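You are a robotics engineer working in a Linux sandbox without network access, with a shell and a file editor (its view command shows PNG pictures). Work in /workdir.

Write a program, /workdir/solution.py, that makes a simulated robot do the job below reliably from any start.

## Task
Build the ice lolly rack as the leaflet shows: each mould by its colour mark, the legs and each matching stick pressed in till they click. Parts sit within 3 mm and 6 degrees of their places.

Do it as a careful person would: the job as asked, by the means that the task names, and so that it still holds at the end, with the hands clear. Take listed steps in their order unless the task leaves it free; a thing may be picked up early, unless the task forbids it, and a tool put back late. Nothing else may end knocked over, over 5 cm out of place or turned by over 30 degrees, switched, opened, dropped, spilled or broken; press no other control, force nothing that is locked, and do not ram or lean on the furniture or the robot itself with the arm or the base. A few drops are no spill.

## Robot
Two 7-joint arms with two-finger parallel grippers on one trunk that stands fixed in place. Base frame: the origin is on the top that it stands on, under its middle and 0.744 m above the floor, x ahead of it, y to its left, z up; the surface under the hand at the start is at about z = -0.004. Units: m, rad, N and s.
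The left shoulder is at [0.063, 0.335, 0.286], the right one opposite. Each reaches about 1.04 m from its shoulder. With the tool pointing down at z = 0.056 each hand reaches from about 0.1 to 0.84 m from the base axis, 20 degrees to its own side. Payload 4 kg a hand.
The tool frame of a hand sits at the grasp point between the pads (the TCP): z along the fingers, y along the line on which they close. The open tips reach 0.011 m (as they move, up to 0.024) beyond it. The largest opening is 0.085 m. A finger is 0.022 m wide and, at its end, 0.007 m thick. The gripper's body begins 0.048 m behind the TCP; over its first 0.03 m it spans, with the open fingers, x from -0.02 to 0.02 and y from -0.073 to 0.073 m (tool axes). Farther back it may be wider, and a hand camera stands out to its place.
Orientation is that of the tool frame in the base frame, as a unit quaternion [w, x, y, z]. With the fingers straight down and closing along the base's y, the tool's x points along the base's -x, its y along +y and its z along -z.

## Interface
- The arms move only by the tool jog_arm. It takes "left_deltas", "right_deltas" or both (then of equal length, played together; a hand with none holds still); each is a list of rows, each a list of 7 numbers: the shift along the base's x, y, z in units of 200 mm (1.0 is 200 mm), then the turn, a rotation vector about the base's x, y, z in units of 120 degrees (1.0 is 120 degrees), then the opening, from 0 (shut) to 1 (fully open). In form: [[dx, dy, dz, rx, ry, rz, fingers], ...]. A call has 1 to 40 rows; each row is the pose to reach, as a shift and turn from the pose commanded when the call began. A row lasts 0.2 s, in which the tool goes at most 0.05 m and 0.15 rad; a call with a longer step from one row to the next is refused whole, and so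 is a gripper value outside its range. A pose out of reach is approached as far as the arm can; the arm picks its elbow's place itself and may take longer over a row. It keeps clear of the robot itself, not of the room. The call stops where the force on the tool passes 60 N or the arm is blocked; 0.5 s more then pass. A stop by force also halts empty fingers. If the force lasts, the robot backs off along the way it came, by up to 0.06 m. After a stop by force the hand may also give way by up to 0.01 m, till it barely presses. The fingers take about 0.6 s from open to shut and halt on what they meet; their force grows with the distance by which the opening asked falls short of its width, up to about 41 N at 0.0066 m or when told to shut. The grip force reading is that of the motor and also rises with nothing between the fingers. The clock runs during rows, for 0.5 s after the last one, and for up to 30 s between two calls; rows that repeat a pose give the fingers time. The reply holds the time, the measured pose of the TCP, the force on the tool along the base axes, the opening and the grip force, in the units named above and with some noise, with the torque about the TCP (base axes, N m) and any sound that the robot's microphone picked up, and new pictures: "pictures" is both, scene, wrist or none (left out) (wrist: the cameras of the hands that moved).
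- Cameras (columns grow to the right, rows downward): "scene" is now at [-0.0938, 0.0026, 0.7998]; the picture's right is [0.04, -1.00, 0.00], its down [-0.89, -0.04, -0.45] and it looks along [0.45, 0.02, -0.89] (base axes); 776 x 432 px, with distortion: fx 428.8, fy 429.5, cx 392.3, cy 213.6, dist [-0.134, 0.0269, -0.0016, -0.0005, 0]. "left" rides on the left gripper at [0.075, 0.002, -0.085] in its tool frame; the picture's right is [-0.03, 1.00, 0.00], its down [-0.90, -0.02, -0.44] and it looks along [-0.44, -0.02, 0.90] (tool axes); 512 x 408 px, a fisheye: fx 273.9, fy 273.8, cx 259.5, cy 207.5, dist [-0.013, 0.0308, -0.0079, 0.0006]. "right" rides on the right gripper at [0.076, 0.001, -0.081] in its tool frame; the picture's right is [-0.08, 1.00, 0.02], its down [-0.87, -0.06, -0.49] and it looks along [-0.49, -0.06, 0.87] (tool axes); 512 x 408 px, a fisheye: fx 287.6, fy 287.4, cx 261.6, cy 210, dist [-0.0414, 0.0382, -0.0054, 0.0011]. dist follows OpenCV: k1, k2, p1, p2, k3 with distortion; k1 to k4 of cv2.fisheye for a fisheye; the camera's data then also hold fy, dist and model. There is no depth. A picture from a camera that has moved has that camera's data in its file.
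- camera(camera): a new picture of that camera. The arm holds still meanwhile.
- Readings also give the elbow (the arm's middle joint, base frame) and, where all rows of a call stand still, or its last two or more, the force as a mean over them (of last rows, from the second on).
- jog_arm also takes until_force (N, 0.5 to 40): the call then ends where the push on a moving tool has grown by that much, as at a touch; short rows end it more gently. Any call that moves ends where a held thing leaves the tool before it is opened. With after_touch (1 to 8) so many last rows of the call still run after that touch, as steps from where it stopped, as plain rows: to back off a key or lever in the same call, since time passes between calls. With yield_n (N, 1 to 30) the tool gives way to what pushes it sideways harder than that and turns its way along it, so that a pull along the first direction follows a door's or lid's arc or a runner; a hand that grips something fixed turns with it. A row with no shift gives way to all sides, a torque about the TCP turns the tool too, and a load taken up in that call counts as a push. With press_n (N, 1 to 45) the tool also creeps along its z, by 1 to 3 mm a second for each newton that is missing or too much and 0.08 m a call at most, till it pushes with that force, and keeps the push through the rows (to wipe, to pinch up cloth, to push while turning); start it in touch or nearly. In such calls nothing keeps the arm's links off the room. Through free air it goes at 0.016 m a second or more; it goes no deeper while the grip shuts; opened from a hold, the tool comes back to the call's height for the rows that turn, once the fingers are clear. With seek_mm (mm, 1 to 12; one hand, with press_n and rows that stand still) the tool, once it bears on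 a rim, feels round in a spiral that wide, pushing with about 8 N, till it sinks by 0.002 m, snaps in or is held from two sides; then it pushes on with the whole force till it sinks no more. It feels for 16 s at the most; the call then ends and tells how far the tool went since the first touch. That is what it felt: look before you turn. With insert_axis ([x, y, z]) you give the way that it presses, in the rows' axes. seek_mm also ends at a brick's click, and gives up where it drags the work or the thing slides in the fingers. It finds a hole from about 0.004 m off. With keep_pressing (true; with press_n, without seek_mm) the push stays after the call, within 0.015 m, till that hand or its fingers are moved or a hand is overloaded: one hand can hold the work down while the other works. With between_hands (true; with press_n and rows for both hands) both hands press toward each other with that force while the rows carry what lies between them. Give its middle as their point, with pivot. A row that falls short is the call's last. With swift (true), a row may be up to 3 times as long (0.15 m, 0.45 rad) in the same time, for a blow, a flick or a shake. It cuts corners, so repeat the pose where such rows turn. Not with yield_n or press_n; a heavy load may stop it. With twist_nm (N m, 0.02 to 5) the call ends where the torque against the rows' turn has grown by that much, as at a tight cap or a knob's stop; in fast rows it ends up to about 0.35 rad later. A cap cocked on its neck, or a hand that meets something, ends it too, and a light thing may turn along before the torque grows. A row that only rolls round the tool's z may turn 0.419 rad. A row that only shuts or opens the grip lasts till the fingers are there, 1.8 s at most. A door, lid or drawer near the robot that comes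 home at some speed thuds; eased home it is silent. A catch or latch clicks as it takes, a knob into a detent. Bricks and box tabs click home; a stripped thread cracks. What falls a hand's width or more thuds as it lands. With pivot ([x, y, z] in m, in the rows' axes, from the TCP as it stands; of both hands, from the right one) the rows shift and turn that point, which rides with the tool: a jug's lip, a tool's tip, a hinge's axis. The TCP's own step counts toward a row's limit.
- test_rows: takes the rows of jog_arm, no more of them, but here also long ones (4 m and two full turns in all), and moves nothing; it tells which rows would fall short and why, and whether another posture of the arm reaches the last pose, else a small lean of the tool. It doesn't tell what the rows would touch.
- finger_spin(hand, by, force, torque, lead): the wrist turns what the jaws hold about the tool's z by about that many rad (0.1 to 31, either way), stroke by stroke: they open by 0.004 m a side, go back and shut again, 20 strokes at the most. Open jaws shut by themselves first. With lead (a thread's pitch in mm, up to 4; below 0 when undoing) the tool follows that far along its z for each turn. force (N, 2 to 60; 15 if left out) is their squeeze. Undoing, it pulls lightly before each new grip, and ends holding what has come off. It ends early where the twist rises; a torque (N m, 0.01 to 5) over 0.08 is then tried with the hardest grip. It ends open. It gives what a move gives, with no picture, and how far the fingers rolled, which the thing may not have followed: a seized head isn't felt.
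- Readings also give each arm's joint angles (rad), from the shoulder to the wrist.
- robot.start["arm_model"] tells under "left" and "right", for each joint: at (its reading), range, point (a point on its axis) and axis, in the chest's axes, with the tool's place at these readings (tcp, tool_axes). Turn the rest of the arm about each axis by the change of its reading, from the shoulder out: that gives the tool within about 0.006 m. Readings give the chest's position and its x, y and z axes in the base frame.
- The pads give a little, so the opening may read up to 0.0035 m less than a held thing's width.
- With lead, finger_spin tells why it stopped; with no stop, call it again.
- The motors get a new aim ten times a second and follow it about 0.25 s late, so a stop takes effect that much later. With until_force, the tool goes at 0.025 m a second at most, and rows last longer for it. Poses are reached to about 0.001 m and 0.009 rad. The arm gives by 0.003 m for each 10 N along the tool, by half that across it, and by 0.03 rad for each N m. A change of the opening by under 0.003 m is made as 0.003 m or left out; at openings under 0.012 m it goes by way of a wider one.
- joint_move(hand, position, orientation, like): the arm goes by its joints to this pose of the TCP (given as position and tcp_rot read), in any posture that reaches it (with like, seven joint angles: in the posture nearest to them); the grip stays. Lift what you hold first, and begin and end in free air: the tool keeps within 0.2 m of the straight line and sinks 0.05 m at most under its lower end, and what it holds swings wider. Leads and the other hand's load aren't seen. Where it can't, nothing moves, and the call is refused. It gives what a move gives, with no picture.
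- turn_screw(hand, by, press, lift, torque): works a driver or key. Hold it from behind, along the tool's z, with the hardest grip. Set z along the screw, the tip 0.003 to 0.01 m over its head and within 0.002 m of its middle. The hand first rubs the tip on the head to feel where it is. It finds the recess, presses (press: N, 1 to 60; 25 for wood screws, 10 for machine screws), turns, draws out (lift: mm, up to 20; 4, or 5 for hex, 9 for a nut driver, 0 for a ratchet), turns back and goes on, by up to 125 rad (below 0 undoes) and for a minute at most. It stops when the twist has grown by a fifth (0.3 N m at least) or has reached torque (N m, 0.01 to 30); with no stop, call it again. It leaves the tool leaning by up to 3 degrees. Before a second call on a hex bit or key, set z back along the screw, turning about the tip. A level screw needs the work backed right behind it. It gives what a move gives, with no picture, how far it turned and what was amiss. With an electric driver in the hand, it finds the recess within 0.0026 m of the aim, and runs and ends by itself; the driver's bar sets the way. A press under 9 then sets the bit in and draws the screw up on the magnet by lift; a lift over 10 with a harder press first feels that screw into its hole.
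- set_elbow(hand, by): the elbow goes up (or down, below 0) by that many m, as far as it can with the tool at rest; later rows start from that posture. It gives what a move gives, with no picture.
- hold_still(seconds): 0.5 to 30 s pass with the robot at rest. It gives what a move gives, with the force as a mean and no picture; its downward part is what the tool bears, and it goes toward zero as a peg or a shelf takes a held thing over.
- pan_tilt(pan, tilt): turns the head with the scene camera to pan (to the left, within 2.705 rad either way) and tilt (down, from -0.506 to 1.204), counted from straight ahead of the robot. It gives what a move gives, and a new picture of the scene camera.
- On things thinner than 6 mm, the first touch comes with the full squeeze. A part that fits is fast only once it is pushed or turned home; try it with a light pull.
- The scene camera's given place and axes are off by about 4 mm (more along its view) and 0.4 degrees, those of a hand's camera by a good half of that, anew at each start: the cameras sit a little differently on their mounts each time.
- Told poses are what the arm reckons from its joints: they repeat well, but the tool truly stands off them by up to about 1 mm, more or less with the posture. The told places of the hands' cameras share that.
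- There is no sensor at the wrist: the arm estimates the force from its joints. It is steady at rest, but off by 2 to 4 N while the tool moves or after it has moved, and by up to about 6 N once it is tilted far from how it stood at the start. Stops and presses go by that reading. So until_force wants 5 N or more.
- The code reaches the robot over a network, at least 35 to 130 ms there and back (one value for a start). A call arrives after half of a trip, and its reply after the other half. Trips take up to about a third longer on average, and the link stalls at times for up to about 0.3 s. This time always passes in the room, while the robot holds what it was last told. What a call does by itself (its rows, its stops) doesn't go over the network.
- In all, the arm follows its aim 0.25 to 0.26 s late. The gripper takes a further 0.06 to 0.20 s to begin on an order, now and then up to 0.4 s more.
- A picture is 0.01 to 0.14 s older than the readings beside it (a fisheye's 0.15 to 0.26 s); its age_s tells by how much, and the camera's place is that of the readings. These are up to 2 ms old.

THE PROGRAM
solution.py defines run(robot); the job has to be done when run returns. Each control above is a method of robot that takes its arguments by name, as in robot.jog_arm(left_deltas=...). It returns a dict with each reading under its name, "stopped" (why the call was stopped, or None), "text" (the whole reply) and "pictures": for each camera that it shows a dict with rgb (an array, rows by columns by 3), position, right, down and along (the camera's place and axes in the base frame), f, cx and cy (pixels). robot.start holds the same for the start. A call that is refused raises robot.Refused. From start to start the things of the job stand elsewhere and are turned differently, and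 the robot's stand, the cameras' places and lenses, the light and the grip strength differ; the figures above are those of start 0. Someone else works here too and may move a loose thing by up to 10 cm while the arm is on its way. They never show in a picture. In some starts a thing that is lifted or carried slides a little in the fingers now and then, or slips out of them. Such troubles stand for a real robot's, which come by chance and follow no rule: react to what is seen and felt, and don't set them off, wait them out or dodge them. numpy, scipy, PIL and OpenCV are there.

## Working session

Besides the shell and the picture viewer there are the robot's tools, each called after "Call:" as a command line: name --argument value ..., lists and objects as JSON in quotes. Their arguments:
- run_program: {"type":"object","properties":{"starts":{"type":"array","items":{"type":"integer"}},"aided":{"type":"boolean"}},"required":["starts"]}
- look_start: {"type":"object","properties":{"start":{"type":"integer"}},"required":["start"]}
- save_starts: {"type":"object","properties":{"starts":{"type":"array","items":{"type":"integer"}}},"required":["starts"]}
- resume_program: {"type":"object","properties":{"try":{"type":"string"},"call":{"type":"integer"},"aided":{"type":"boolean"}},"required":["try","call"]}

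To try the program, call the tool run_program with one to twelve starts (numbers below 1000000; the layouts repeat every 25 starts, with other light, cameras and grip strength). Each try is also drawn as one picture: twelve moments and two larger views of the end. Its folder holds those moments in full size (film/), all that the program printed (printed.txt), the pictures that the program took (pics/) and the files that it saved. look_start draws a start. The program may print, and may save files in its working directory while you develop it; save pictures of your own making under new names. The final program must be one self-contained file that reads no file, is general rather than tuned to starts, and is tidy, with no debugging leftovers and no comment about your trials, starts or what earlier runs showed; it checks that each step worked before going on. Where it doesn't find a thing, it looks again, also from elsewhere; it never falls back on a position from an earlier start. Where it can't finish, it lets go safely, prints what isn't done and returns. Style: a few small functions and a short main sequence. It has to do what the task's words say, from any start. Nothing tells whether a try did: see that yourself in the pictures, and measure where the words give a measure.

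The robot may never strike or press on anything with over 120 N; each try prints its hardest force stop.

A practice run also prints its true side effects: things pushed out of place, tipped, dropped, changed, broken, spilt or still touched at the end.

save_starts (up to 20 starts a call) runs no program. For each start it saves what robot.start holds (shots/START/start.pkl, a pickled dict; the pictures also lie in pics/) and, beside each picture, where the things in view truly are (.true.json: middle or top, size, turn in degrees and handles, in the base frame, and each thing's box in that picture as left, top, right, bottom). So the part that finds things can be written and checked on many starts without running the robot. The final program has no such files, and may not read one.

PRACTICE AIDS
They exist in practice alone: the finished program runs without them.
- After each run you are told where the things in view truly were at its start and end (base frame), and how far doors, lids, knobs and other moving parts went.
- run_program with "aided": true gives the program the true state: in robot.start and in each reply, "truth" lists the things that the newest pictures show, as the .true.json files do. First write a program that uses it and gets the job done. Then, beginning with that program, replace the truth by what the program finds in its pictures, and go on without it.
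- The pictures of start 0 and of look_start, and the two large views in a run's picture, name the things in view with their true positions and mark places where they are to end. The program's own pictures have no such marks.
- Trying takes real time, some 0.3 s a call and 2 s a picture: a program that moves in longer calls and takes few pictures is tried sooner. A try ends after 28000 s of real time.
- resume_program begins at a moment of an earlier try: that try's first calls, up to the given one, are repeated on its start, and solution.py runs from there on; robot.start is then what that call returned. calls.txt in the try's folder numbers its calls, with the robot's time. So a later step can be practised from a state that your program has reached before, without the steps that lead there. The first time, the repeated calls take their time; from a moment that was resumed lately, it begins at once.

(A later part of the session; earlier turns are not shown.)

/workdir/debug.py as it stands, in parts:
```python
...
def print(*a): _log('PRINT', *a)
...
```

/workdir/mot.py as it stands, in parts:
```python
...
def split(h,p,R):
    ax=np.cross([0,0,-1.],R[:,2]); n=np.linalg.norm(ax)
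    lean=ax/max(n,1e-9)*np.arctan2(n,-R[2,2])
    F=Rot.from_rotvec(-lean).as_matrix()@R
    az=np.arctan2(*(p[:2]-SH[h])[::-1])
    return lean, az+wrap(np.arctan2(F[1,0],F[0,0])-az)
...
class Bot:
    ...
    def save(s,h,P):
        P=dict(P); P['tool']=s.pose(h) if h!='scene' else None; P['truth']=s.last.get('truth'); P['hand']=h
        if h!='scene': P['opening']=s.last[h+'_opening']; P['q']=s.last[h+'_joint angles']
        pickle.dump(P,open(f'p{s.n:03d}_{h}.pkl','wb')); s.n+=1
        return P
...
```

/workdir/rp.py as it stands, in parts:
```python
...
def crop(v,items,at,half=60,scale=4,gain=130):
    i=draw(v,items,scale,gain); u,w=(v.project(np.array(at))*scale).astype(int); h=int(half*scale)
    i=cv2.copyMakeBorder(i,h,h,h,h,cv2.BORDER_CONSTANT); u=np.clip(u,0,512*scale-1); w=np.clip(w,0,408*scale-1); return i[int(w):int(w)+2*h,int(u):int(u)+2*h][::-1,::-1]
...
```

Call:
run_program --starts '[1000,1002,1004,1006,1008,1010,1013,1015,1017,1019,1022,1024]'

```text
start 1000: the program ran to its end; ended at 2019 s after 993 calls; force stops 0; side effects: none; picture: runs/038_start1000/film.png
truly, at the start (base frame, m): rack plate middle [0.238, -0.272, 0.025], turned -77.0 degrees; red mould middle [0.574, -0.317, 0.05], turned -77.0 degrees; orange mould middle [0.43, -0.391, 0.055], turned -86.0 degrees; yellow mould middle [0.533, -0.517, 0.05], turned -34.0 degrees; green mould middle [0.423, -0.328, 0.055], turned 97.0 degrees; teal mould middle [0.463, -0.529, 0.05], turned -60.0 degrees; blue mould middle [0.587, -0.429, 0.05], turned -173.0 degrees; purple mould middle [0.415, -0.264, 0.055], turned 97.0 degrees; pink mould middle [0.498, -0.254, 0.055], turned 85.0 degrees; rack leg middle [0.25, 0.257, 0.054], turned 26.0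 degrees; rack leg middle [0.244, 0.188, 0.054], turned 96.0 degrees; red stick middle [0.365, 0.201, 0.066], turned -66.0 degrees; orange stick middle [0.467, 0.065, 0.011], turned -29.0 degrees; yellow stick middle [0.458, 0.343, 0.022], turned -168.0 degrees; green stick middle [0.448, 0.211, 0.066], turned -78.0 degrees; teal stick middle [0.358, 0.264, 0.066], turned 97.0 degrees
truly, at the end (base frame, m): rack plate middle [0.345, -0.076, 0.111], turned -83.0 degrees; red mould middle [0.297, 0.003, 0.069], turned -83.0 degrees; orange mould middle [0.303, -0.053, 0.069], turned -83.0 degrees; yellow mould middle [0.31, -0.108, 0.069], turned -84.0 degrees; green mould middle [0.317, -0.164, 0.069], turned 96.0 degrees; teal mould middle [0.374, 0.011, 0.069], turned -83.0 degrees; blue mould middle [0.379, -0.043, 0.069], turned -83.0 degrees; purple mould middle [0.388, -0.1, 0.069], turned 96.0 degrees; pink mould middle [0.394, -0.154, 0.069], turned 97.0 degrees; rack leg middle [0.359, -0.198, 0.056], turned 97.0 degrees; rack leg middle [0.33, 0.045, 0.056], turned 97.0 degrees; red stick middle [0.298, 0.003, 0.113], turned -83.0 degrees; orange stick middle [0.304, -0.053, 0.112], turned 97.0 degrees; yellow stick middle [0.311, -0.108, 0.112], turned 97.0 degrees; green stick middle [0.318, -0.164, 0.112], turned -84.0 degrees; teal stick middle [0.375, 0.011, 0.112], turned 97.0 degrees

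start 1002: the program ran to its end; ended at 1753 s after 846 calls; force stops 0; side effects: none; picture: runs/038_start1002/film.png
truly, at the start (base frame, m): rack plate middle [0.233, -0.516, 0.019], turned -114.0 degrees; red mould middle [0.405, -0.468, 0.043], turned 89.0 degrees; orange mould middle [0.474, -0.408, 0.043], turned 89.0 degrees; yellow mould middle [0.493, -0.589, 0.038], turned 22.0 degrees; green mould middle [0.409, -0.524, 0.043], turned 83.0 degrees; teal mould middle [0.398, -0.357, 0.043], turned 94.0 degrees; blue mould middle [0.567, -0.441, 0.038], turned 73.0 degrees; purple mould middle [0.47, -0.352, 0.043], turned -86.0 degrees; pink mould middle [0.402, -0.413, 0.043], turned -82.0 degrees; rack leg middle [0.298, 0.194, 0.043], turned 91.0 degrees; rack leg middle [0.309, 0.124, 0.043], turned -178.0 degrees; red stick middle [0.475, 0.075, 0.052], turned -108.0 degrees; orange stick middle [0.402, 0.13, 0.052], turned -101.0 degrees; yellow stick middle [0.433, 0.327, 0.009], turned -21.0 degrees; green stick middle [0.403, 0.074, 0.052], turned -85.0 degrees; teal stick middle [0.402, 0.185, 0.052], turned -83.0 degrees
truly, at the end (base frame, m): rack plate middle [0.36, -0.137, 0.092], turned -89.0 degrees; red mould middle [0.324, -0.065, 0.055], turned 91.0 degrees; orange mould middle [0.327, -0.113, 0.055], turned 91.0 degrees; yellow mould middle [0.326, -0.162, 0.055], turned 91.0 degrees; green mould middle [0.327, -0.211, 0.055], turned 91.0 degrees; teal mould middle [0.392, -0.063, 0.055], turned 91.0 degrees; blue mould middle [0.392, -0.112, 0.055], turned 91.0 degrees; purple mould middle [0.393, -0.16, 0.055], turned -89.0 degrees; pink mould middle [0.394, -0.21, 0.055], turned -89.0 degrees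; rack leg middle [0.357, -0.031, 0.044], turned 91.0 degrees; rack leg middle [0.361, -0.243, 0.044], turned -89.0 degrees; red stick middle [0.324, -0.065, 0.093], turned -89.0 degrees; orange stick middle [0.327, -0.113, 0.093], turned -89.0 degrees; yellow stick middle [0.326, -0.162, 0.093], turned 91.0 degrees; green stick middle [0.328, -0.211, 0.093], turned -89.0 degrees; teal stick middle [0.392, -0.063, 0.093], turned -89.0 degrees
the purple stick slipped out of the fingers; trying again

start 1004: the program ran to its end; ended at 1738 s after 852 calls; force stops 0; side effects: none; picture: runs/038_start1004/film.png
truly, at the start (base frame, m): rack plate middle [0.292, -0.517, 0.024], turned 37.0 degrees; red mould middle [0.303, -0.251, 0.049], turned 169.0 degrees; orange mould middle [0.359, -0.333, 0.049], turned -177.0 degrees; yellow mould middle [0.483, -0.51, 0.044], turned -20.0 degrees; green mould middle [0.237, -0.326, 0.049], turned 176.0 degrees; teal mould middle [0.242, -0.247, 0.049], turned 4.0 degrees; blue mould middle [0.491, -0.397, 0.044], turned -169.0 degrees; purple mould middle [0.298, -0.329, 0.049], turned 176.0 degrees; pink mould middle [0.335, -0.445, 0.049], turned -159.0 degrees; rack leg middle [0.269, 0.293, 0.049], turned 83.0 degrees; rack leg middle [0.269, 0.22, 0.049], turned 5.0 degrees; red stick middle [0.454, 0.29, 0.059], turned -110.0 degrees; orange stick middle [0.445, 0.063, 0.012], turned 7.0 degrees; yellow stick middle [0.458, 0.35, 0.059], turned 103.0 degrees; green stick middle [0.376, 0.294, 0.059], turned -74.0 degrees; teal stick middle [0.451, 0.229, 0.059], turned 106.0 degrees
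truly, at the end (base frame, m): rack plate middle [0.314, -0.051, 0.102], turned -93.0 degrees; red mould middle [0.282, 0.031, 0.063], turned 86.0 degrees; orange mould middle [0.279, -0.021, 0.063], turned -93.0 degrees; yellow mould middle [0.276, -0.075, 0.063], turned 87.0 degrees; green mould middle [0.272, -0.127, 0.063], turned 87.0 degrees; teal mould middle [0.354, 0.027, 0.063], turned -93.0 degrees; blue mould middle [0.351, -0.026, 0.063], turned -93.0 degrees; purple mould middle [0.348, -0.079, 0.063], turned 87.0 degrees; pink mould middle [0.346, -0.131, 0.063], turned 86.0 degrees; rack leg middle [0.32, 0.065, 0.05], turned 86.0 degrees; rack leg middle [0.306, -0.167, 0.05], turned 86.0 degrees; red stick middle [0.283, 0.031, 0.103], turned -94.0 degrees; orange stick middle [0.28, -0.021, 0.103], turned 86.0 degrees; yellow stick middle [0.276, -0.075, 0.103], turned 86.0 degrees; green stick middle [0.273, -0.127, 0.103], turned -93.0 degrees; teal stick middle [0.355, 0.027, 0.103], turned 87.0 degrees

start 1006: the program ran to its end; ended at 1912 s after 920 calls; force stops 0; side effects: none; picture: runs/038_start1006/film.png
truly, at the start (base frame, m): rack plate middle [0.203, -0.152, 0.022], turned 5.0 degrees; red mould middle [0.472, -0.206, 0.051], turned 95.0 degrees; orange mould middle [0.395, -0.276, 0.051], turned 95.0 degrees; yellow mould middle [0.39, -0.213, 0.051], turned 89.0 degrees; green mould middle [0.385, -0.149, 0.051], turned 95.0 degrees; teal mould middle [0.4, -0.34, 0.051], turned -97.0 degrees; blue mould middle [0.477, -0.27, 0.051], turned -77.0 degrees; purple mould middle [0.482, -0.333, 0.051], turned -85.0 degrees; pink mould middle [0.476, -0.059, 0.046], turned 59.0 degrees; rack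 leg middle [0.235, 0.444, 0.051], turned 88.0 degrees; rack leg middle [0.24, 0.367, 0.051], turned -8.0 degrees; red stick middle [0.351, 0.366, 0.062], turned -92.0 degrees; orange stick middle [0.408, 0.201, 0.009], turned -119.0 degrees; yellow stick middle [0.43, 0.732, 0.013], turned 86.0 degrees; green stick middle [0.329, 0.54, 0.063], turned 48.0 degrees; teal stick middle [0.434, 0.364, 0.062], turned -107.0 degrees
truly, at the end (base frame, m): rack plate middle [0.338, 0.067, 0.107], turned -177.0 degrees; red mould middle [0.42, 0.11, 0.065], turned -177.0 degrees; orange mould middle [0.363, 0.106, 0.065], turned -176.0 degrees; yellow mould middle [0.308, 0.103, 0.065], turned -177.0 degrees; green mould middle [0.253, 0.101, 0.065], turned -177.0 degrees; teal mould middle [0.424, 0.034, 0.065], turned 3.0 degrees; blue mould middle [0.367, 0.031, 0.065], turned 3.0 degrees; purple mould middle [0.312, 0.027, 0.065], turned 3.0 degrees; pink mould middle [0.257, 0.024, 0.065], turned -177.0 degrees; rack leg middle [0.459, 0.073, 0.052], turned 3.0 degrees; rack leg middle [0.217, 0.059, 0.052], turned -177.0 degrees; red stick middle [0.42, 0.11, 0.108], turned -176.0 degrees; orange stick middle [0.363, 0.106, 0.108], turned -176.0 degrees; yellow stick middle [0.308, 0.103, 0.108], turned 3.0 degrees; green stick middle [0.253, 0.101, 0.108], turned 3.0 degrees; teal stick middle [0.424, 0.033, 0.109], turned -177.0 degrees

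start 1008: the program ran to its end; ended at 2738 s after 1323 calls; force stops 0; side effects: none; picture: runs/038_start1008/film.png
truly, at the start (base frame, m): rack plate middle [0.185, -0.135, 0.027], turned 6.0 degrees; red mould middle [0.48, -0.158, 0.054], turned -91.0 degrees; orange mould middle [0.398, -0.159, 0.054], turned -97.0 degrees; yellow mould middle [0.482, -0.283, 0.054], turned 91.0 degrees; green mould middle [0.397, -0.097, 0.054], turned -89.0 degrees; teal mould middle [0.401, -0.285, 0.054], turned 91.0 degrees; blue mould middle [0.547, -0.177, 0.049], turned -87.0 degrees; purple mould middle [0.399, -0.222, 0.054], turned 86.0 degrees; pink mould middle [0.483, 0.021, 0.049], turned 123.0 degrees; rack leg middle [0.261, 0.468, 0.054], turned -2.0 degrees; rack leg middle [0.263, 0.364, 0.054], turned -130.0 degrees; red stick middle [0.372, 0.449, 0.065], turned 111.0 degrees; orange stick middle [0.426, 0.284, 0.065], turned 111.0 degrees; yellow stick middle [0.415, 0.596, 0.016], turned 158.0 degrees; green stick middle [0.375, 0.386, 0.065], turned -70.0 degrees; teal stick middle [0.512, 0.402, 0.016], turned -3.0 degrees
truly, at the end (base frame, m): rack plate middle [0.347, 0.1, 0.109], turned -89.0 degrees; red mould middle [0.309, 0.181, 0.068], turned -88.0 degrees; orange mould middle [0.31, 0.127, 0.068], turned -88.0 degrees; yellow mould middle [0.31, 0.072, 0.068], turned 91.0 degrees; green mould middle [0.312, 0.018, 0.068], turned -88.0 degrees; teal mould middle [0.384, 0.183, 0.068], turned 91.0 degrees; blue mould middle [0.386, 0.128, 0.068], turned -88.0 degrees; purple mould middle [0.386, 0.074, 0.068], turned 91.0 degrees; pink mould middle [0.387, 0.019, 0.068], turned -89.0 degrees; rack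 leg middle [0.344, 0.219, 0.055], turned -89.0 degrees; rack leg middle [0.349, -0.021, 0.055], turned -89.0 degrees; red stick middle [0.309, 0.181, 0.11], turned 92.0 degrees; orange stick middle [0.31, 0.127, 0.11], turned 92.0 degrees; yellow stick middle [0.311, 0.072, 0.11], turned 91.0 degrees; green stick middle [0.313, 0.018, 0.11], turned -88.0 degrees; teal stick middle [0.385, 0.183, 0.11], turned 91.0 degrees
the leg slipped out of the fingers; trying again
the leg slipped out of the fingers; trying again
the fingers missed the leg; trying again
the pink mould slipped out of the fingers; trying again

start 1010: the program ran to its end; ended at 1523 s after 758 calls; force stops 0; side effects: none; picture: runs/038_start1010/film.png
truly, at the start (base frame, m): rack plate middle [0.198, -0.52, 0.019], turned 3.0 degrees; red mould middle [0.489, -0.399, 0.047], turned 105.0 degrees; orange mould middle [0.496, -0.516, 0.047], turned -82.0 degrees; yellow mould middle [0.47, -0.641, 0.042], turned -79.0 degrees; green mould middle [0.413, -0.403, 0.047], turned -76.0 degrees; teal mould middle [0.422, -0.579, 0.047], turned 90.0 degrees; blue mould middle [0.492, -0.458, 0.047], turned -89.0 degrees; purple mould middle [0.416, -0.462, 0.047], turned 101.0 degrees; pink mould middle [0.419, -0.521, 0.047], turned 93.0 degrees; rack leg middle [0.275, 0.164, 0.046], turned 12.0 degrees; rack leg middle [0.301, 0.073, 0.046], turned 169.0 degrees; red stick middle [0.478, 0.027, 0.057], turned 93.0 degrees; orange stick middle [0.399, 0.082, 0.057], turned -105.0 degrees; yellow stick middle [0.469, 0.203, 0.057], turned -105.0 degrees; green stick middle [0.472, 0.145, 0.057], turned -106.0 degrees; teal stick middle [0.475, 0.086, 0.057],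 turned -73.0 degrees
truly, at the end (base frame, m): rack plate middle [0.363, -0.197, 0.098], turned -87.0 degrees; red mould middle [0.323, -0.121, 0.06], turned 93.0 degrees; orange mould middle [0.327, -0.172, 0.06], turned -87.0 degrees; yellow mould middle [0.33, -0.223, 0.06], turned -87.0 degrees; green mould middle [0.331, -0.274, 0.06], turned -87.0 degrees; teal mould middle [0.394, -0.118, 0.06], turned 93.0 degrees; blue mould middle [0.397, -0.168, 0.06], turned -87.0 degrees; purple mould middle [0.4, -0.22, 0.06], turned 93.0 degrees; pink mould middle [0.402, -0.271, 0.06], turned 93.0 degrees; rack leg middle [0.357, -0.084, 0.048], turned 93.0 degrees; rack leg middle [0.368, -0.308, 0.048], turned -87.0 degrees; red stick middle [0.324, -0.121, 0.099], turned 93.0 degrees; orange stick middle [0.327, -0.172, 0.099], turned -87.0 degrees; yellow stick middle [0.33, -0.223, 0.099], turned -87.0 degrees; green stick middle [0.332, -0.274, 0.1], turned -87.0 degrees; teal stick middle [0.395, -0.118, 0.1], turned -87.0 degrees

start 1013: the program ran to its end; ended at 2584 s after 1225 calls; force stops 0; side effects: none; picture: runs/038_start1013/film.png
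truly, at the start (base frame, m): rack plate middle [0.05, -0.576, 0.03], turned 149.0 degrees; red mould middle [0.304, -0.648, 0.056], turned -107.0 degrees; orange mould middle [0.227, -0.632, 0.056], turned 78.0 degrees; yellow mould middle [0.402, -0.669, 0.05], turned -7.0 degrees; green mould middle [0.303, -0.402, 0.05], turned -93.0 degrees; teal mould middle [0.317, -0.589, 0.056], turned -102.0 degrees; blue mould middle [0.215, -0.691, 0.056], turned 78.0 degrees; purple mould middle [0.24, -0.573, 0.056], turned 78.0 degrees; pink mould middle [0.385, -0.389, 0.05], turned 117.0 degrees; rack leg middle [0.187, 0.155, 0.055], turned 17.0 degrees; rack leg middle [0.188, 0.084, 0.055], turned 96.0 degrees; red stick middle [0.304, 0.071, 0.066], turned 89.0 degrees; orange stick middle [0.4, -0.035, 0.067], turned 154.0 degrees; yellow stick middle [0.423, 0.214, 0.027], turned -158.0 degrees; green stick middle [0.306, 0.132, 0.066], turned -111.0 degrees; teal stick middle [0.457, 0.106, 0.015], turned 3.0 degrees
truly, at the end (base frame, m): rack plate middle [0.25, -0.236, 0.108], turned -95.0 degrees; red mould middle [0.222, -0.154, 0.069], turned -95.0 degrees; orange mould middle [0.216, -0.206, 0.069], turned 84.0 degrees; yellow mould middle [0.211, -0.258, 0.069], turned 85.0 degrees; green mould middle [0.207, -0.311, 0.069], turned -96.0 degrees; teal mould middle [0.293, -0.161, 0.069], turned -96.0 degrees; blue mould middle [0.289, -0.213, 0.069], turned 84.0 degrees; purple mould middle [0.283, -0.265, 0.069], turned 88.0 degrees; pink mould middle [0.278, -0.318, 0.069], turned 84.0 degrees; rack leg middle [0.262, -0.122, 0.056], turned 85.0 degrees; rack leg middle [0.24, -0.352, 0.056], turned 85.0 degrees; red stick middle [0.222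, -0.154, 0.109], turned 85.0 degrees; orange stick middle [0.216, -0.206, 0.109], turned -96.0 degrees; yellow stick middle [0.21, -0.258, 0.111], turned 85.0 degrees; green stick middle [0.208, -0.311, 0.109], turned -96.0 degrees; teal stick middle [0.294, -0.161, 0.109], turned 84.0 degrees
the leg slipped out of the fingers; trying again
the purple mould had turned in its hole; trying again

start 1015: the program ran to its end; ended at 2224 s after 1072 calls; force stops 0; side effects: none; picture: runs/038_start1015/film.png
truly, at the start (base frame, m): rack plate middle [0.227, -0.137, 0.024], turned -155.0 degrees; red mould middle [0.556, -0.222, 0.046], turned 67.0 degrees; orange mould middle [0.421, -0.289, 0.051], turned 94.0 degrees; yellow mould middle [0.552, -0.357, 0.046], turned 168.0 degrees; green mould middle [0.413, -0.176, 0.051], turned -73.0 degrees; teal mould middle [0.494, -0.284, 0.051], turned -87.0 degrees; blue mould middle [0.349, -0.357, 0.051], turned 10.0 degrees; purple mould middle [0.417, -0.232, 0.051], turned 98.0 degrees; pink mould middle [0.487, -0.105, 0.046], turned 156.0 degrees; rack leg middle [0.255, 0.365, 0.05], turned 179.0 degrees; rack leg middle [0.271, 0.303, 0.05], turned 94.0 degrees; red stick middle [0.444, 0.381, 0.06], turned 94.0 degrees; orange stick middle [0.455, 0.176, 0.017], turned -141.0 degrees; yellow stick middle [0.495, 0.443, 0.017], turned -1.0 degrees; green stick middle [0.375, 0.32, 0.06], turned -105.0 degrees; teal stick middle [0.448, 0.324, 0.06], turned -74.0 degrees
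truly, at the end (base frame, m): rack plate middle [0.347, 0.041, 0.1], turned -86.0 degrees; red mould middle [0.309, 0.112, 0.063], turned 93.0 degrees; orange mould middle [0.311, 0.062, 0.063], turned 93.0 degrees; yellow mould middle [0.314, 0.014, 0.063], turned 93.0 degrees; green mould middle [0.318, -0.034, 0.063], turned -86.0 degrees; teal mould middle [0.377, 0.116, 0.063], turned -86.0 degrees; blue mould middle [0.379, 0.067, 0.063], turned 94.0 degrees; purple mould middle [0.382, 0.019, 0.063], turned 94.0 degrees; pink mould middle [0.385, -0.031, 0.063], turned 94.0 degrees; rack leg middle [0.353, -0.067, 0.051], turned 94.0 degrees; rack leg middle [0.34, 0.148, 0.051], turned 94.0 degrees; red stick middle [0.31, 0.112, 0.102], turned 93.0 degrees; orange stick middle [0.311, 0.062, 0.101], turned 94.0 degrees; yellow stick middle [0.313, 0.014, 0.101], turned 94.0 degrees; green stick middle [0.319, -0.034, 0.102], turned -86.0 degrees; teal stick middle [0.377, 0.116, 0.101], turned -86.0 degrees
the teal stick did not go home; trying again

start 1017: the program ran to its end; ended at 2012 s after 947 calls; force stops 0; side effects: none; picture: runs/038_start1017/film.png
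truly, at the start (base frame, m): rack plate middle [0.181, -0.089, 0.024], turned 94.0 degrees; red mould middle [0.469, -0.225, 0.055], turned 87.0 degrees; orange mould middle [0.387, -0.282, 0.055], turned 74.0 degrees; yellow mould middle [0.521, -0.401, 0.05], turned -162.0 degrees; green mould middle [0.466, -0.286, 0.055], turned -93.0 degrees; teal mould middle [0.383, -0.409, 0.05], turned -74.0 degrees; blue mould middle [0.393, -0.16, 0.055], turned -93.0 degrees; purple mould middle [0.39, -0.221, 0.055], turned 87.0 degrees; pink mould middle [0.472, -0.164, 0.055], turned 85.0 degrees; rack leg middle [0.307, 0.406, 0.054], turned 85.0 degrees; rack leg middle [0.295, 0.339, 0.054], turned 84.0 degrees; red stick middle [0.409, 0.337, 0.065], turned 100.0 degrees; orange stick middle [0.49, 0.179, 0.03], turned 61.0 degrees; yellow stick middle [0.494, 0.388, 0.065], turned 78.0 degrees; green stick middle [0.488, 0.328, 0.065], turned -99.0 degrees; teal stick middle [0.416, 0.397, 0.065], turned 84.0 degrees
truly, at the end (base frame, m): rack plate middle [0.346, 0.057, 0.108], turned -93.0 degrees; red mould middle [0.315, 0.138, 0.068], turned 87.0 degrees; orange mould middle [0.311, 0.084, 0.068], turned 87.0 degrees; yellow mould middle [0.309, 0.033, 0.068], turned -93.0 degrees; green mould middle [0.306, -0.021, 0.068], turned -93.0 degrees; teal mould middle [0.387, 0.135, 0.068], turned -93.0 degrees; blue mould middle [0.384, 0.081, 0.068], turned -93.0 degrees; purple mould middle [0.381, 0.028, 0.068], turned 87.0 degrees; pink mould middle [0.379, -0.024, 0.068], turned 87.0 degrees; rack leg middle [0.352, 0.172, 0.056], turned 87.0 degrees; rack leg middle [0.34, -0.06, 0.056], turned 87.0 degrees; red stick middle [0.316, 0.138,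 0.11], turned 87.0 degrees; orange stick middle [0.312, 0.084, 0.109], turned 87.0 degrees; yellow stick middle [0.309, 0.033, 0.109], turned 87.0 degrees; green stick middle [0.306, -0.021, 0.109], turned -93.0 degrees; teal stick middle [0.387, 0.135, 0.11], turned 87.0 degrees
the blue stick slipped out of the fingers; trying again

start 1019: the program ran to its end; ended at 1832 s after 907 calls; force stops 0; side effects: none; picture: runs/038_start1019/film.png
truly, at the start (base frame, m): rack plate middle [0.201, -0.083, 0.022], turned 58.0 degrees; red mould middle [0.402, -0.086, 0.051], turned 77.0 degrees; orange mould middle [0.397, -0.214, 0.051], turned 88.0 degrees; yellow mould middle [0.481, -0.217, 0.051], turned 78.0 degrees; green mould middle [0.478, -0.281, 0.051], turned 88.0 degrees; teal mould middle [0.395, -0.278, 0.051], turned 88.0 degrees; blue mould middle [0.483, -0.153, 0.051], turned -92.0 degrees; purple mould middle [0.4, -0.15, 0.051], turned 88.0 degrees; pink mould middle [0.503, 0.026, 0.045], turned 8.0 degrees; rack leg middle [0.305, 0.504, 0.05], turned 84.0 degrees; rack leg middle [0.303, 0.41, 0.05], turned 13.0 degrees; red stick middle [0.428, 0.472, 0.061], turned 102.0 degrees; orange stick middle [0.509, 0.405, 0.061], turned -92.0 degrees; yellow stick middle [0.578, 0.556, 0.012], turned 4.0 degrees; green stick middle [0.426, 0.408, 0.061], turned -111.0 degrees; teal stick middle [0.501, 0.297, 0.061], turned 93.0 degrees
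truly, at the end (base frame, m): rack plate middle [0.361, 0.137, 0.107], turned -2.0 degrees; red mould middle [0.276, 0.103, 0.065], turned 178.0 degrees; orange mould middle [0.332, 0.101, 0.065], turned 178.0 degrees; yellow mould middle [0.387, 0.098, 0.065], turned 178.0 degrees; green mould middle [0.444, 0.096, 0.065], turned 178.0 degrees; teal mould middle [0.279, 0.178, 0.065], turned 177.0 degrees; blue mould middle [0.334, 0.177, 0.065], turned -2.0 degrees; purple mould middle [0.39, 0.175, 0.065], turned 178.0 degrees; pink mould middle [0.445, 0.173, 0.065], turned -2.0 degrees; rack leg middle [0.24, 0.141, 0.052], turned -2.0 degrees; rack leg middle [0.484, 0.132, 0.052], turned 178.0 degrees; red stick middle [0.276, 0.102, 0.108], turned -2.0 degrees; orange stick middle [0.332, 0.1, 0.108], turned 178.0 degrees; yellow stick middle [0.387, 0.098, 0.108], turned 178.0 degrees; green stick middle [0.444, 0.095, 0.109], turned 179.0 degrees; teal stick middle [0.279, 0.178, 0.108], turned -3.0 degrees

start 1022: the program ran to its end; ended at 2047 s after 992 calls; force stops 0; side effects: none; picture: runs/038_start1022/film.png
truly, at the start (base frame, m): rack plate middle [0.139, -0.161, 0.028], turned -10.0 degrees; red mould middle [0.499, -0.158, 0.049], turned -173.0 degrees; orange mould middle [0.345, -0.107, 0.054], turned 100.0 degrees; yellow mould middle [0.504, -0.315, 0.049], turned -2.0 degrees; green mould middle [0.347, -0.17, 0.054], turned 102.0 degrees; teal mould middle [0.349, -0.233, 0.054], turned -97.0 degrees; blue mould middle [0.431, -0.231, 0.054], turned 92.0 degrees; purple mould middle [0.35, -0.296, 0.054], turned 92.0 degrees; pink mould middle [0.436, -0.033, 0.049], turned -82.0 degrees; rack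 leg middle [0.204, 0.467, 0.054], turned -166.0 degrees; rack leg middle [0.219, 0.377, 0.054], turned 92.0 degrees; red stick middle [0.419, 0.393, 0.065], turned -102.0 degrees; orange stick middle [0.334, 0.454, 0.065], turned -79.0 degrees; yellow stick middle [0.369, 0.601, 0.016], turned 169.0 degrees; green stick middle [0.336, 0.391, 0.065], turned -88.0 degrees; teal stick middle [0.421, 0.33, 0.065], turned -79.0 degrees
truly, at the end (base frame, m): rack plate middle [0.292, 0.115, 0.11], turned -88.0 degrees; red mould middle [0.252, 0.196, 0.068], turned 91.0 degrees; orange mould middle [0.254, 0.142, 0.068], turned 92.0 degrees; yellow mould middle [0.254, 0.086, 0.068], turned -88.0 degrees; green mould middle [0.257, 0.031, 0.068], turned 91.0 degrees; teal mould middle [0.328, 0.2, 0.068], turned -89.0 degrees; blue mould middle [0.33, 0.144, 0.068], turned 91.0 degrees; purple mould middle [0.331, 0.088, 0.068], turned 91.0 degrees; pink mould middle [0.332, 0.033, 0.068], turned -89.0 degrees; rack leg middle [0.288, 0.237, 0.055], turned 92.0 degrees; rack leg middle [0.295, -0.004, 0.055], turned 92.0 degrees; red stick middle [0.253, 0.196, 0.111], turned -89.0 degrees; orange stick middle [0.254, 0.142, 0.111], turned -88.0 degrees; yellow stick middle [0.255, 0.086, 0.111], turned 92.0 degrees; green stick middle [0.257, 0.031, 0.111], turned -89.0 degrees; teal stick middle [0.328, 0.2, 0.111], turned -89.0 degrees

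start 1024: the program ran to its end; ended at 1940 s after 895 calls; force stops 0; side effects: none; picture: runs/038_start1024/film.png
truly, at the start (base frame, m): rack plate middle [0.183, -0.536, 0.026], turned -138.0 degrees; red mould middle [0.541, -0.505, 0.048], turned 101.0 degrees; orange mould middle [0.392, -0.546, 0.053], turned 91.0 degrees; yellow mould middle [0.541, -0.685, 0.048], turned -87.0 degrees; green mould middle [0.39, -0.419, 0.053], turned 85.0 degrees; teal mould middle [0.445, -0.685, 0.048], turned -110.0 degrees; blue mould middle [0.474, -0.545, 0.053], turned 91.0 degrees; purple mould middle [0.391, -0.483, 0.053], turned -86.0 degrees; pink mould middle [0.472, -0.418, 0.053], turned 91.0 degrees; rack leg middle [0.267, 0.145, 0.053], turned 172.0 degrees; rack leg middle [0.266, 0.031, 0.053], turned 82.0 degrees; red stick middle [0.392, 0.058, 0.064], turned 89.0 degrees; orange stick middle [0.484, -0.1, 0.015], turned -144.0 degrees; yellow stick middle [0.478, 0.183, 0.064], turned -97.0 degrees; green stick middle [0.396, 0.185, 0.064], turned -80.0 degrees; teal stick middle [0.475, 0.056, 0.064], turned 79.0 degrees
truly, at the end (base frame, m): rack plate middle [0.342, -0.224, 0.108], turned -89.0 degrees; red mould middle [0.304, -0.141, 0.067], turned 91.0 degrees; orange mould middle [0.303, -0.197, 0.067], turned 91.0 degrees; yellow mould middle [0.303, -0.252, 0.067], turned -89.0 degrees; green mould middle [0.306, -0.307, 0.067], turned 91.0 degrees; teal mould middle [0.38, -0.141, 0.067], turned -90.0 degrees; blue mould middle [0.381, -0.197, 0.067], turned 90.0 degrees; purple mould middle [0.38, -0.251, 0.067], turned -90.0 degrees; pink mould middle [0.381, -0.306, 0.067], turned 91.0 degrees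; rack leg middle [0.34, -0.104, 0.054], turned -89.0 degrees; rack leg middle [0.343, -0.345, 0.054], turned 91.0 degrees; red stick middle [0.304, -0.141, 0.11], turned 90.0 degrees; orange stick middle [0.303, -0.197, 0.11], turned -89.0 degrees; yellow stick middle [0.304, -0.252, 0.11], turned -89.0 degrees; green stick middle [0.307, -0.307, 0.11], turned -89.0 degrees; teal stick middle [0.38, -0.141, 0.11], turned 91.0 degrees
the orange stick slipped out of the fingers; trying again
```

```bash
cd /workdir && ls runs | grep ^038 && ls runs/038_start1000 runs/038_start1000/film && wc -l solution.py && cat build.sh
```

```text
038_start1000
038_start1002
038_start1004
038_start1006
038_start1008
038_start1010
038_start1013
038_start1015
038_start1017
038_start1019
038_start1022
038_start1024
runs/038_start1000:
calls.txt
film
film.png
pics
printed.txt
solution.py

runs/038_start1000/film:
00_0s.png
01_55s.png
02_105s.png
03_182s.png
04_288s.png
05_438s.png
06_709s.png
07_879s.png
08_1082s.png
09_1337s.png
10_1647s.png
11_2019s.png
1744 solution.py
cd /workdir
python - "$@" <<'P'
import glob,sys
src='\n\n'.join(open(f).read() for f in sorted(glob.glob('/workdir/p[0-9]_*.py')))
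if len(sys.argv)>1: src+='\n\n'+''.join(open('/workdir/'+f+'.py').read() for f in sys.argv[1:])
open('/workdir/solution.py','w').write(src)
compile(src,'solution.py','exec')
P
```

```bash
cd /workdir && cmp solution.py runs/038_start1000/solution.py && python - <<'P'
from PIL import Image
import glob
im=Image.open('runs/038_start1000/film.png'); print(im.size)
import os
for d in sorted(glob.glob('runs/038_start*')):
    p=sorted(glob.glob(d+'/pics/*.png')); print(d,len(p),[os.path.basename(x) for x in p[-3:]])
P
```

```text
(1280, 1000)
runs/038_start1000 111 ['955_left.png', '960_left.png', '983_right.png']
runs/038_start1002 100 ['899_right.png', '904_right.png', '910_right.png']
runs/038_start1004 103 ['904_right.png', '910_right.png', '915_right.png']
runs/038_start1006 105 ['976_left.png', '981_left.png', '986_left.png']
runs/038_start1008 155 ['988_left.png', '993_left.png', '998_left.png']
runs/038_start1010 93 ['809_right.png', '815_right.png', '820_right.png']
runs/038_start1013 137 ['979_left.png', '984_left.png', '994_left.png']
runs/038_start1015 119 ['958_right.png', '977_right.png', '995_left.png']
runs/038_start1017 110 ['974_left.png', '979_left.png', '989_left.png']
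runs/038_start1019 105 ['962_left.png', '967_left.png', '972_left.png']
runs/038_start1022 111 ['957_left.png', '962_left.png', '984_right.png']
runs/038_start1024 105 ['951_right.png', '956_right.png', '961_right.png']
```

View /workdir/runs/038_start1000/film.png

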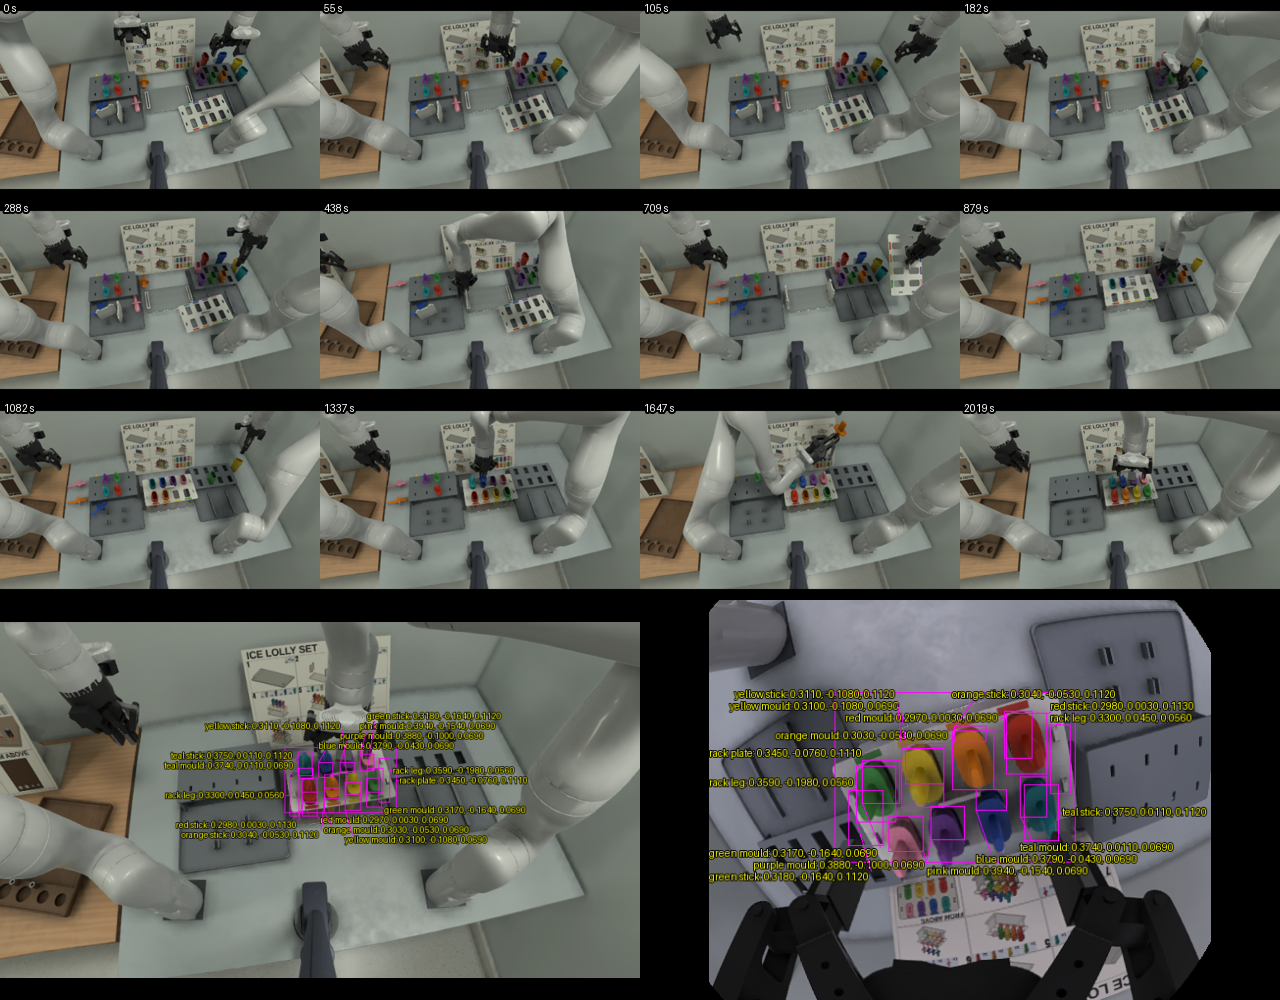

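```bash
cd /workdir && cat > ends.py <<'P'
import sys,glob,os
from PIL import Image, ImageDraw
ds=sorted(glob.glob('runs/%s_start*'%sys.argv[1]))
W,H=480,330
S=Image.new('RGB',(W*4,H*((len(ds)+3)//4)))
for i,d in enumerate(ds):
    p=sorted(glob.glob(d+'/pics/*.png'),key=lambda x:int(os.path.basename(x).split('_')[0]))[-1]
    im=Image.open(p).convert('RGB').crop((96,60,416,280)).resize((W,H),Image.LANCZOS)
    ImageDraw.Draw(im).text((4,4),d.split('_')[-1]+' '+os.path.basename(p),fill=(255,255,0))
    S.paste(im,(W*(i%4),H*(i//4)))
S.save('v/ends.png')
P
python ends.py 038
```

```text
(no output)
```

View /workdir/v/ends.png

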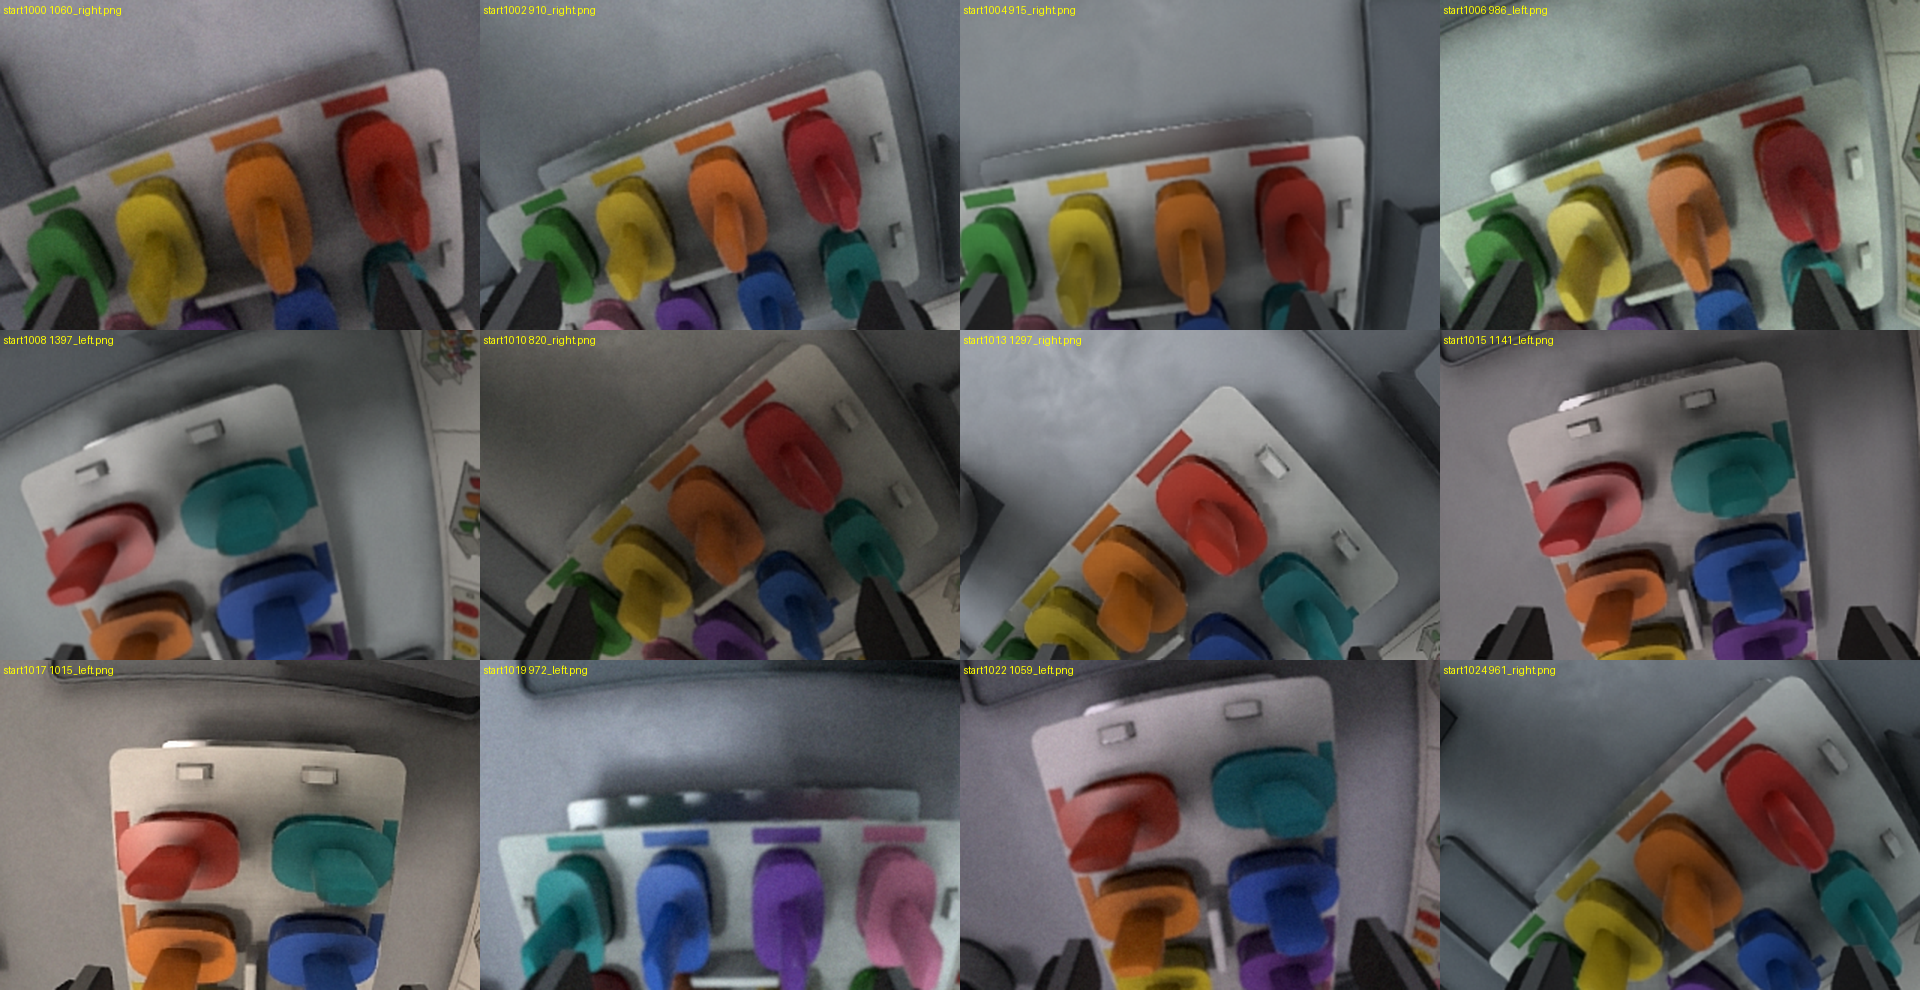

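```bash
cd /workdir && cat > ends.py <<'P'
import sys,glob,os
from PIL import Image, ImageDraw
ds=sorted(glob.glob('runs/%s_start*'%sys.argv[1]))
W,H=480,384
S=Image.new('RGB',(W*4,H*((len(ds)+3)//4)))
for i,d in enumerate(ds):
    im=Image.open(d+'/film.png').convert('RGB').crop((785,640,1135,920)).resize((W,H),Image.LANCZOS)
    ImageDraw.Draw(im).text((4,4),d.split('_')[-1],fill=(255,255,255))
    S.paste(im,(W*(i%4),H*(i//4)))
S.save('v/ends.png')
P
python ends.py 038
```

```text
(no output)
```

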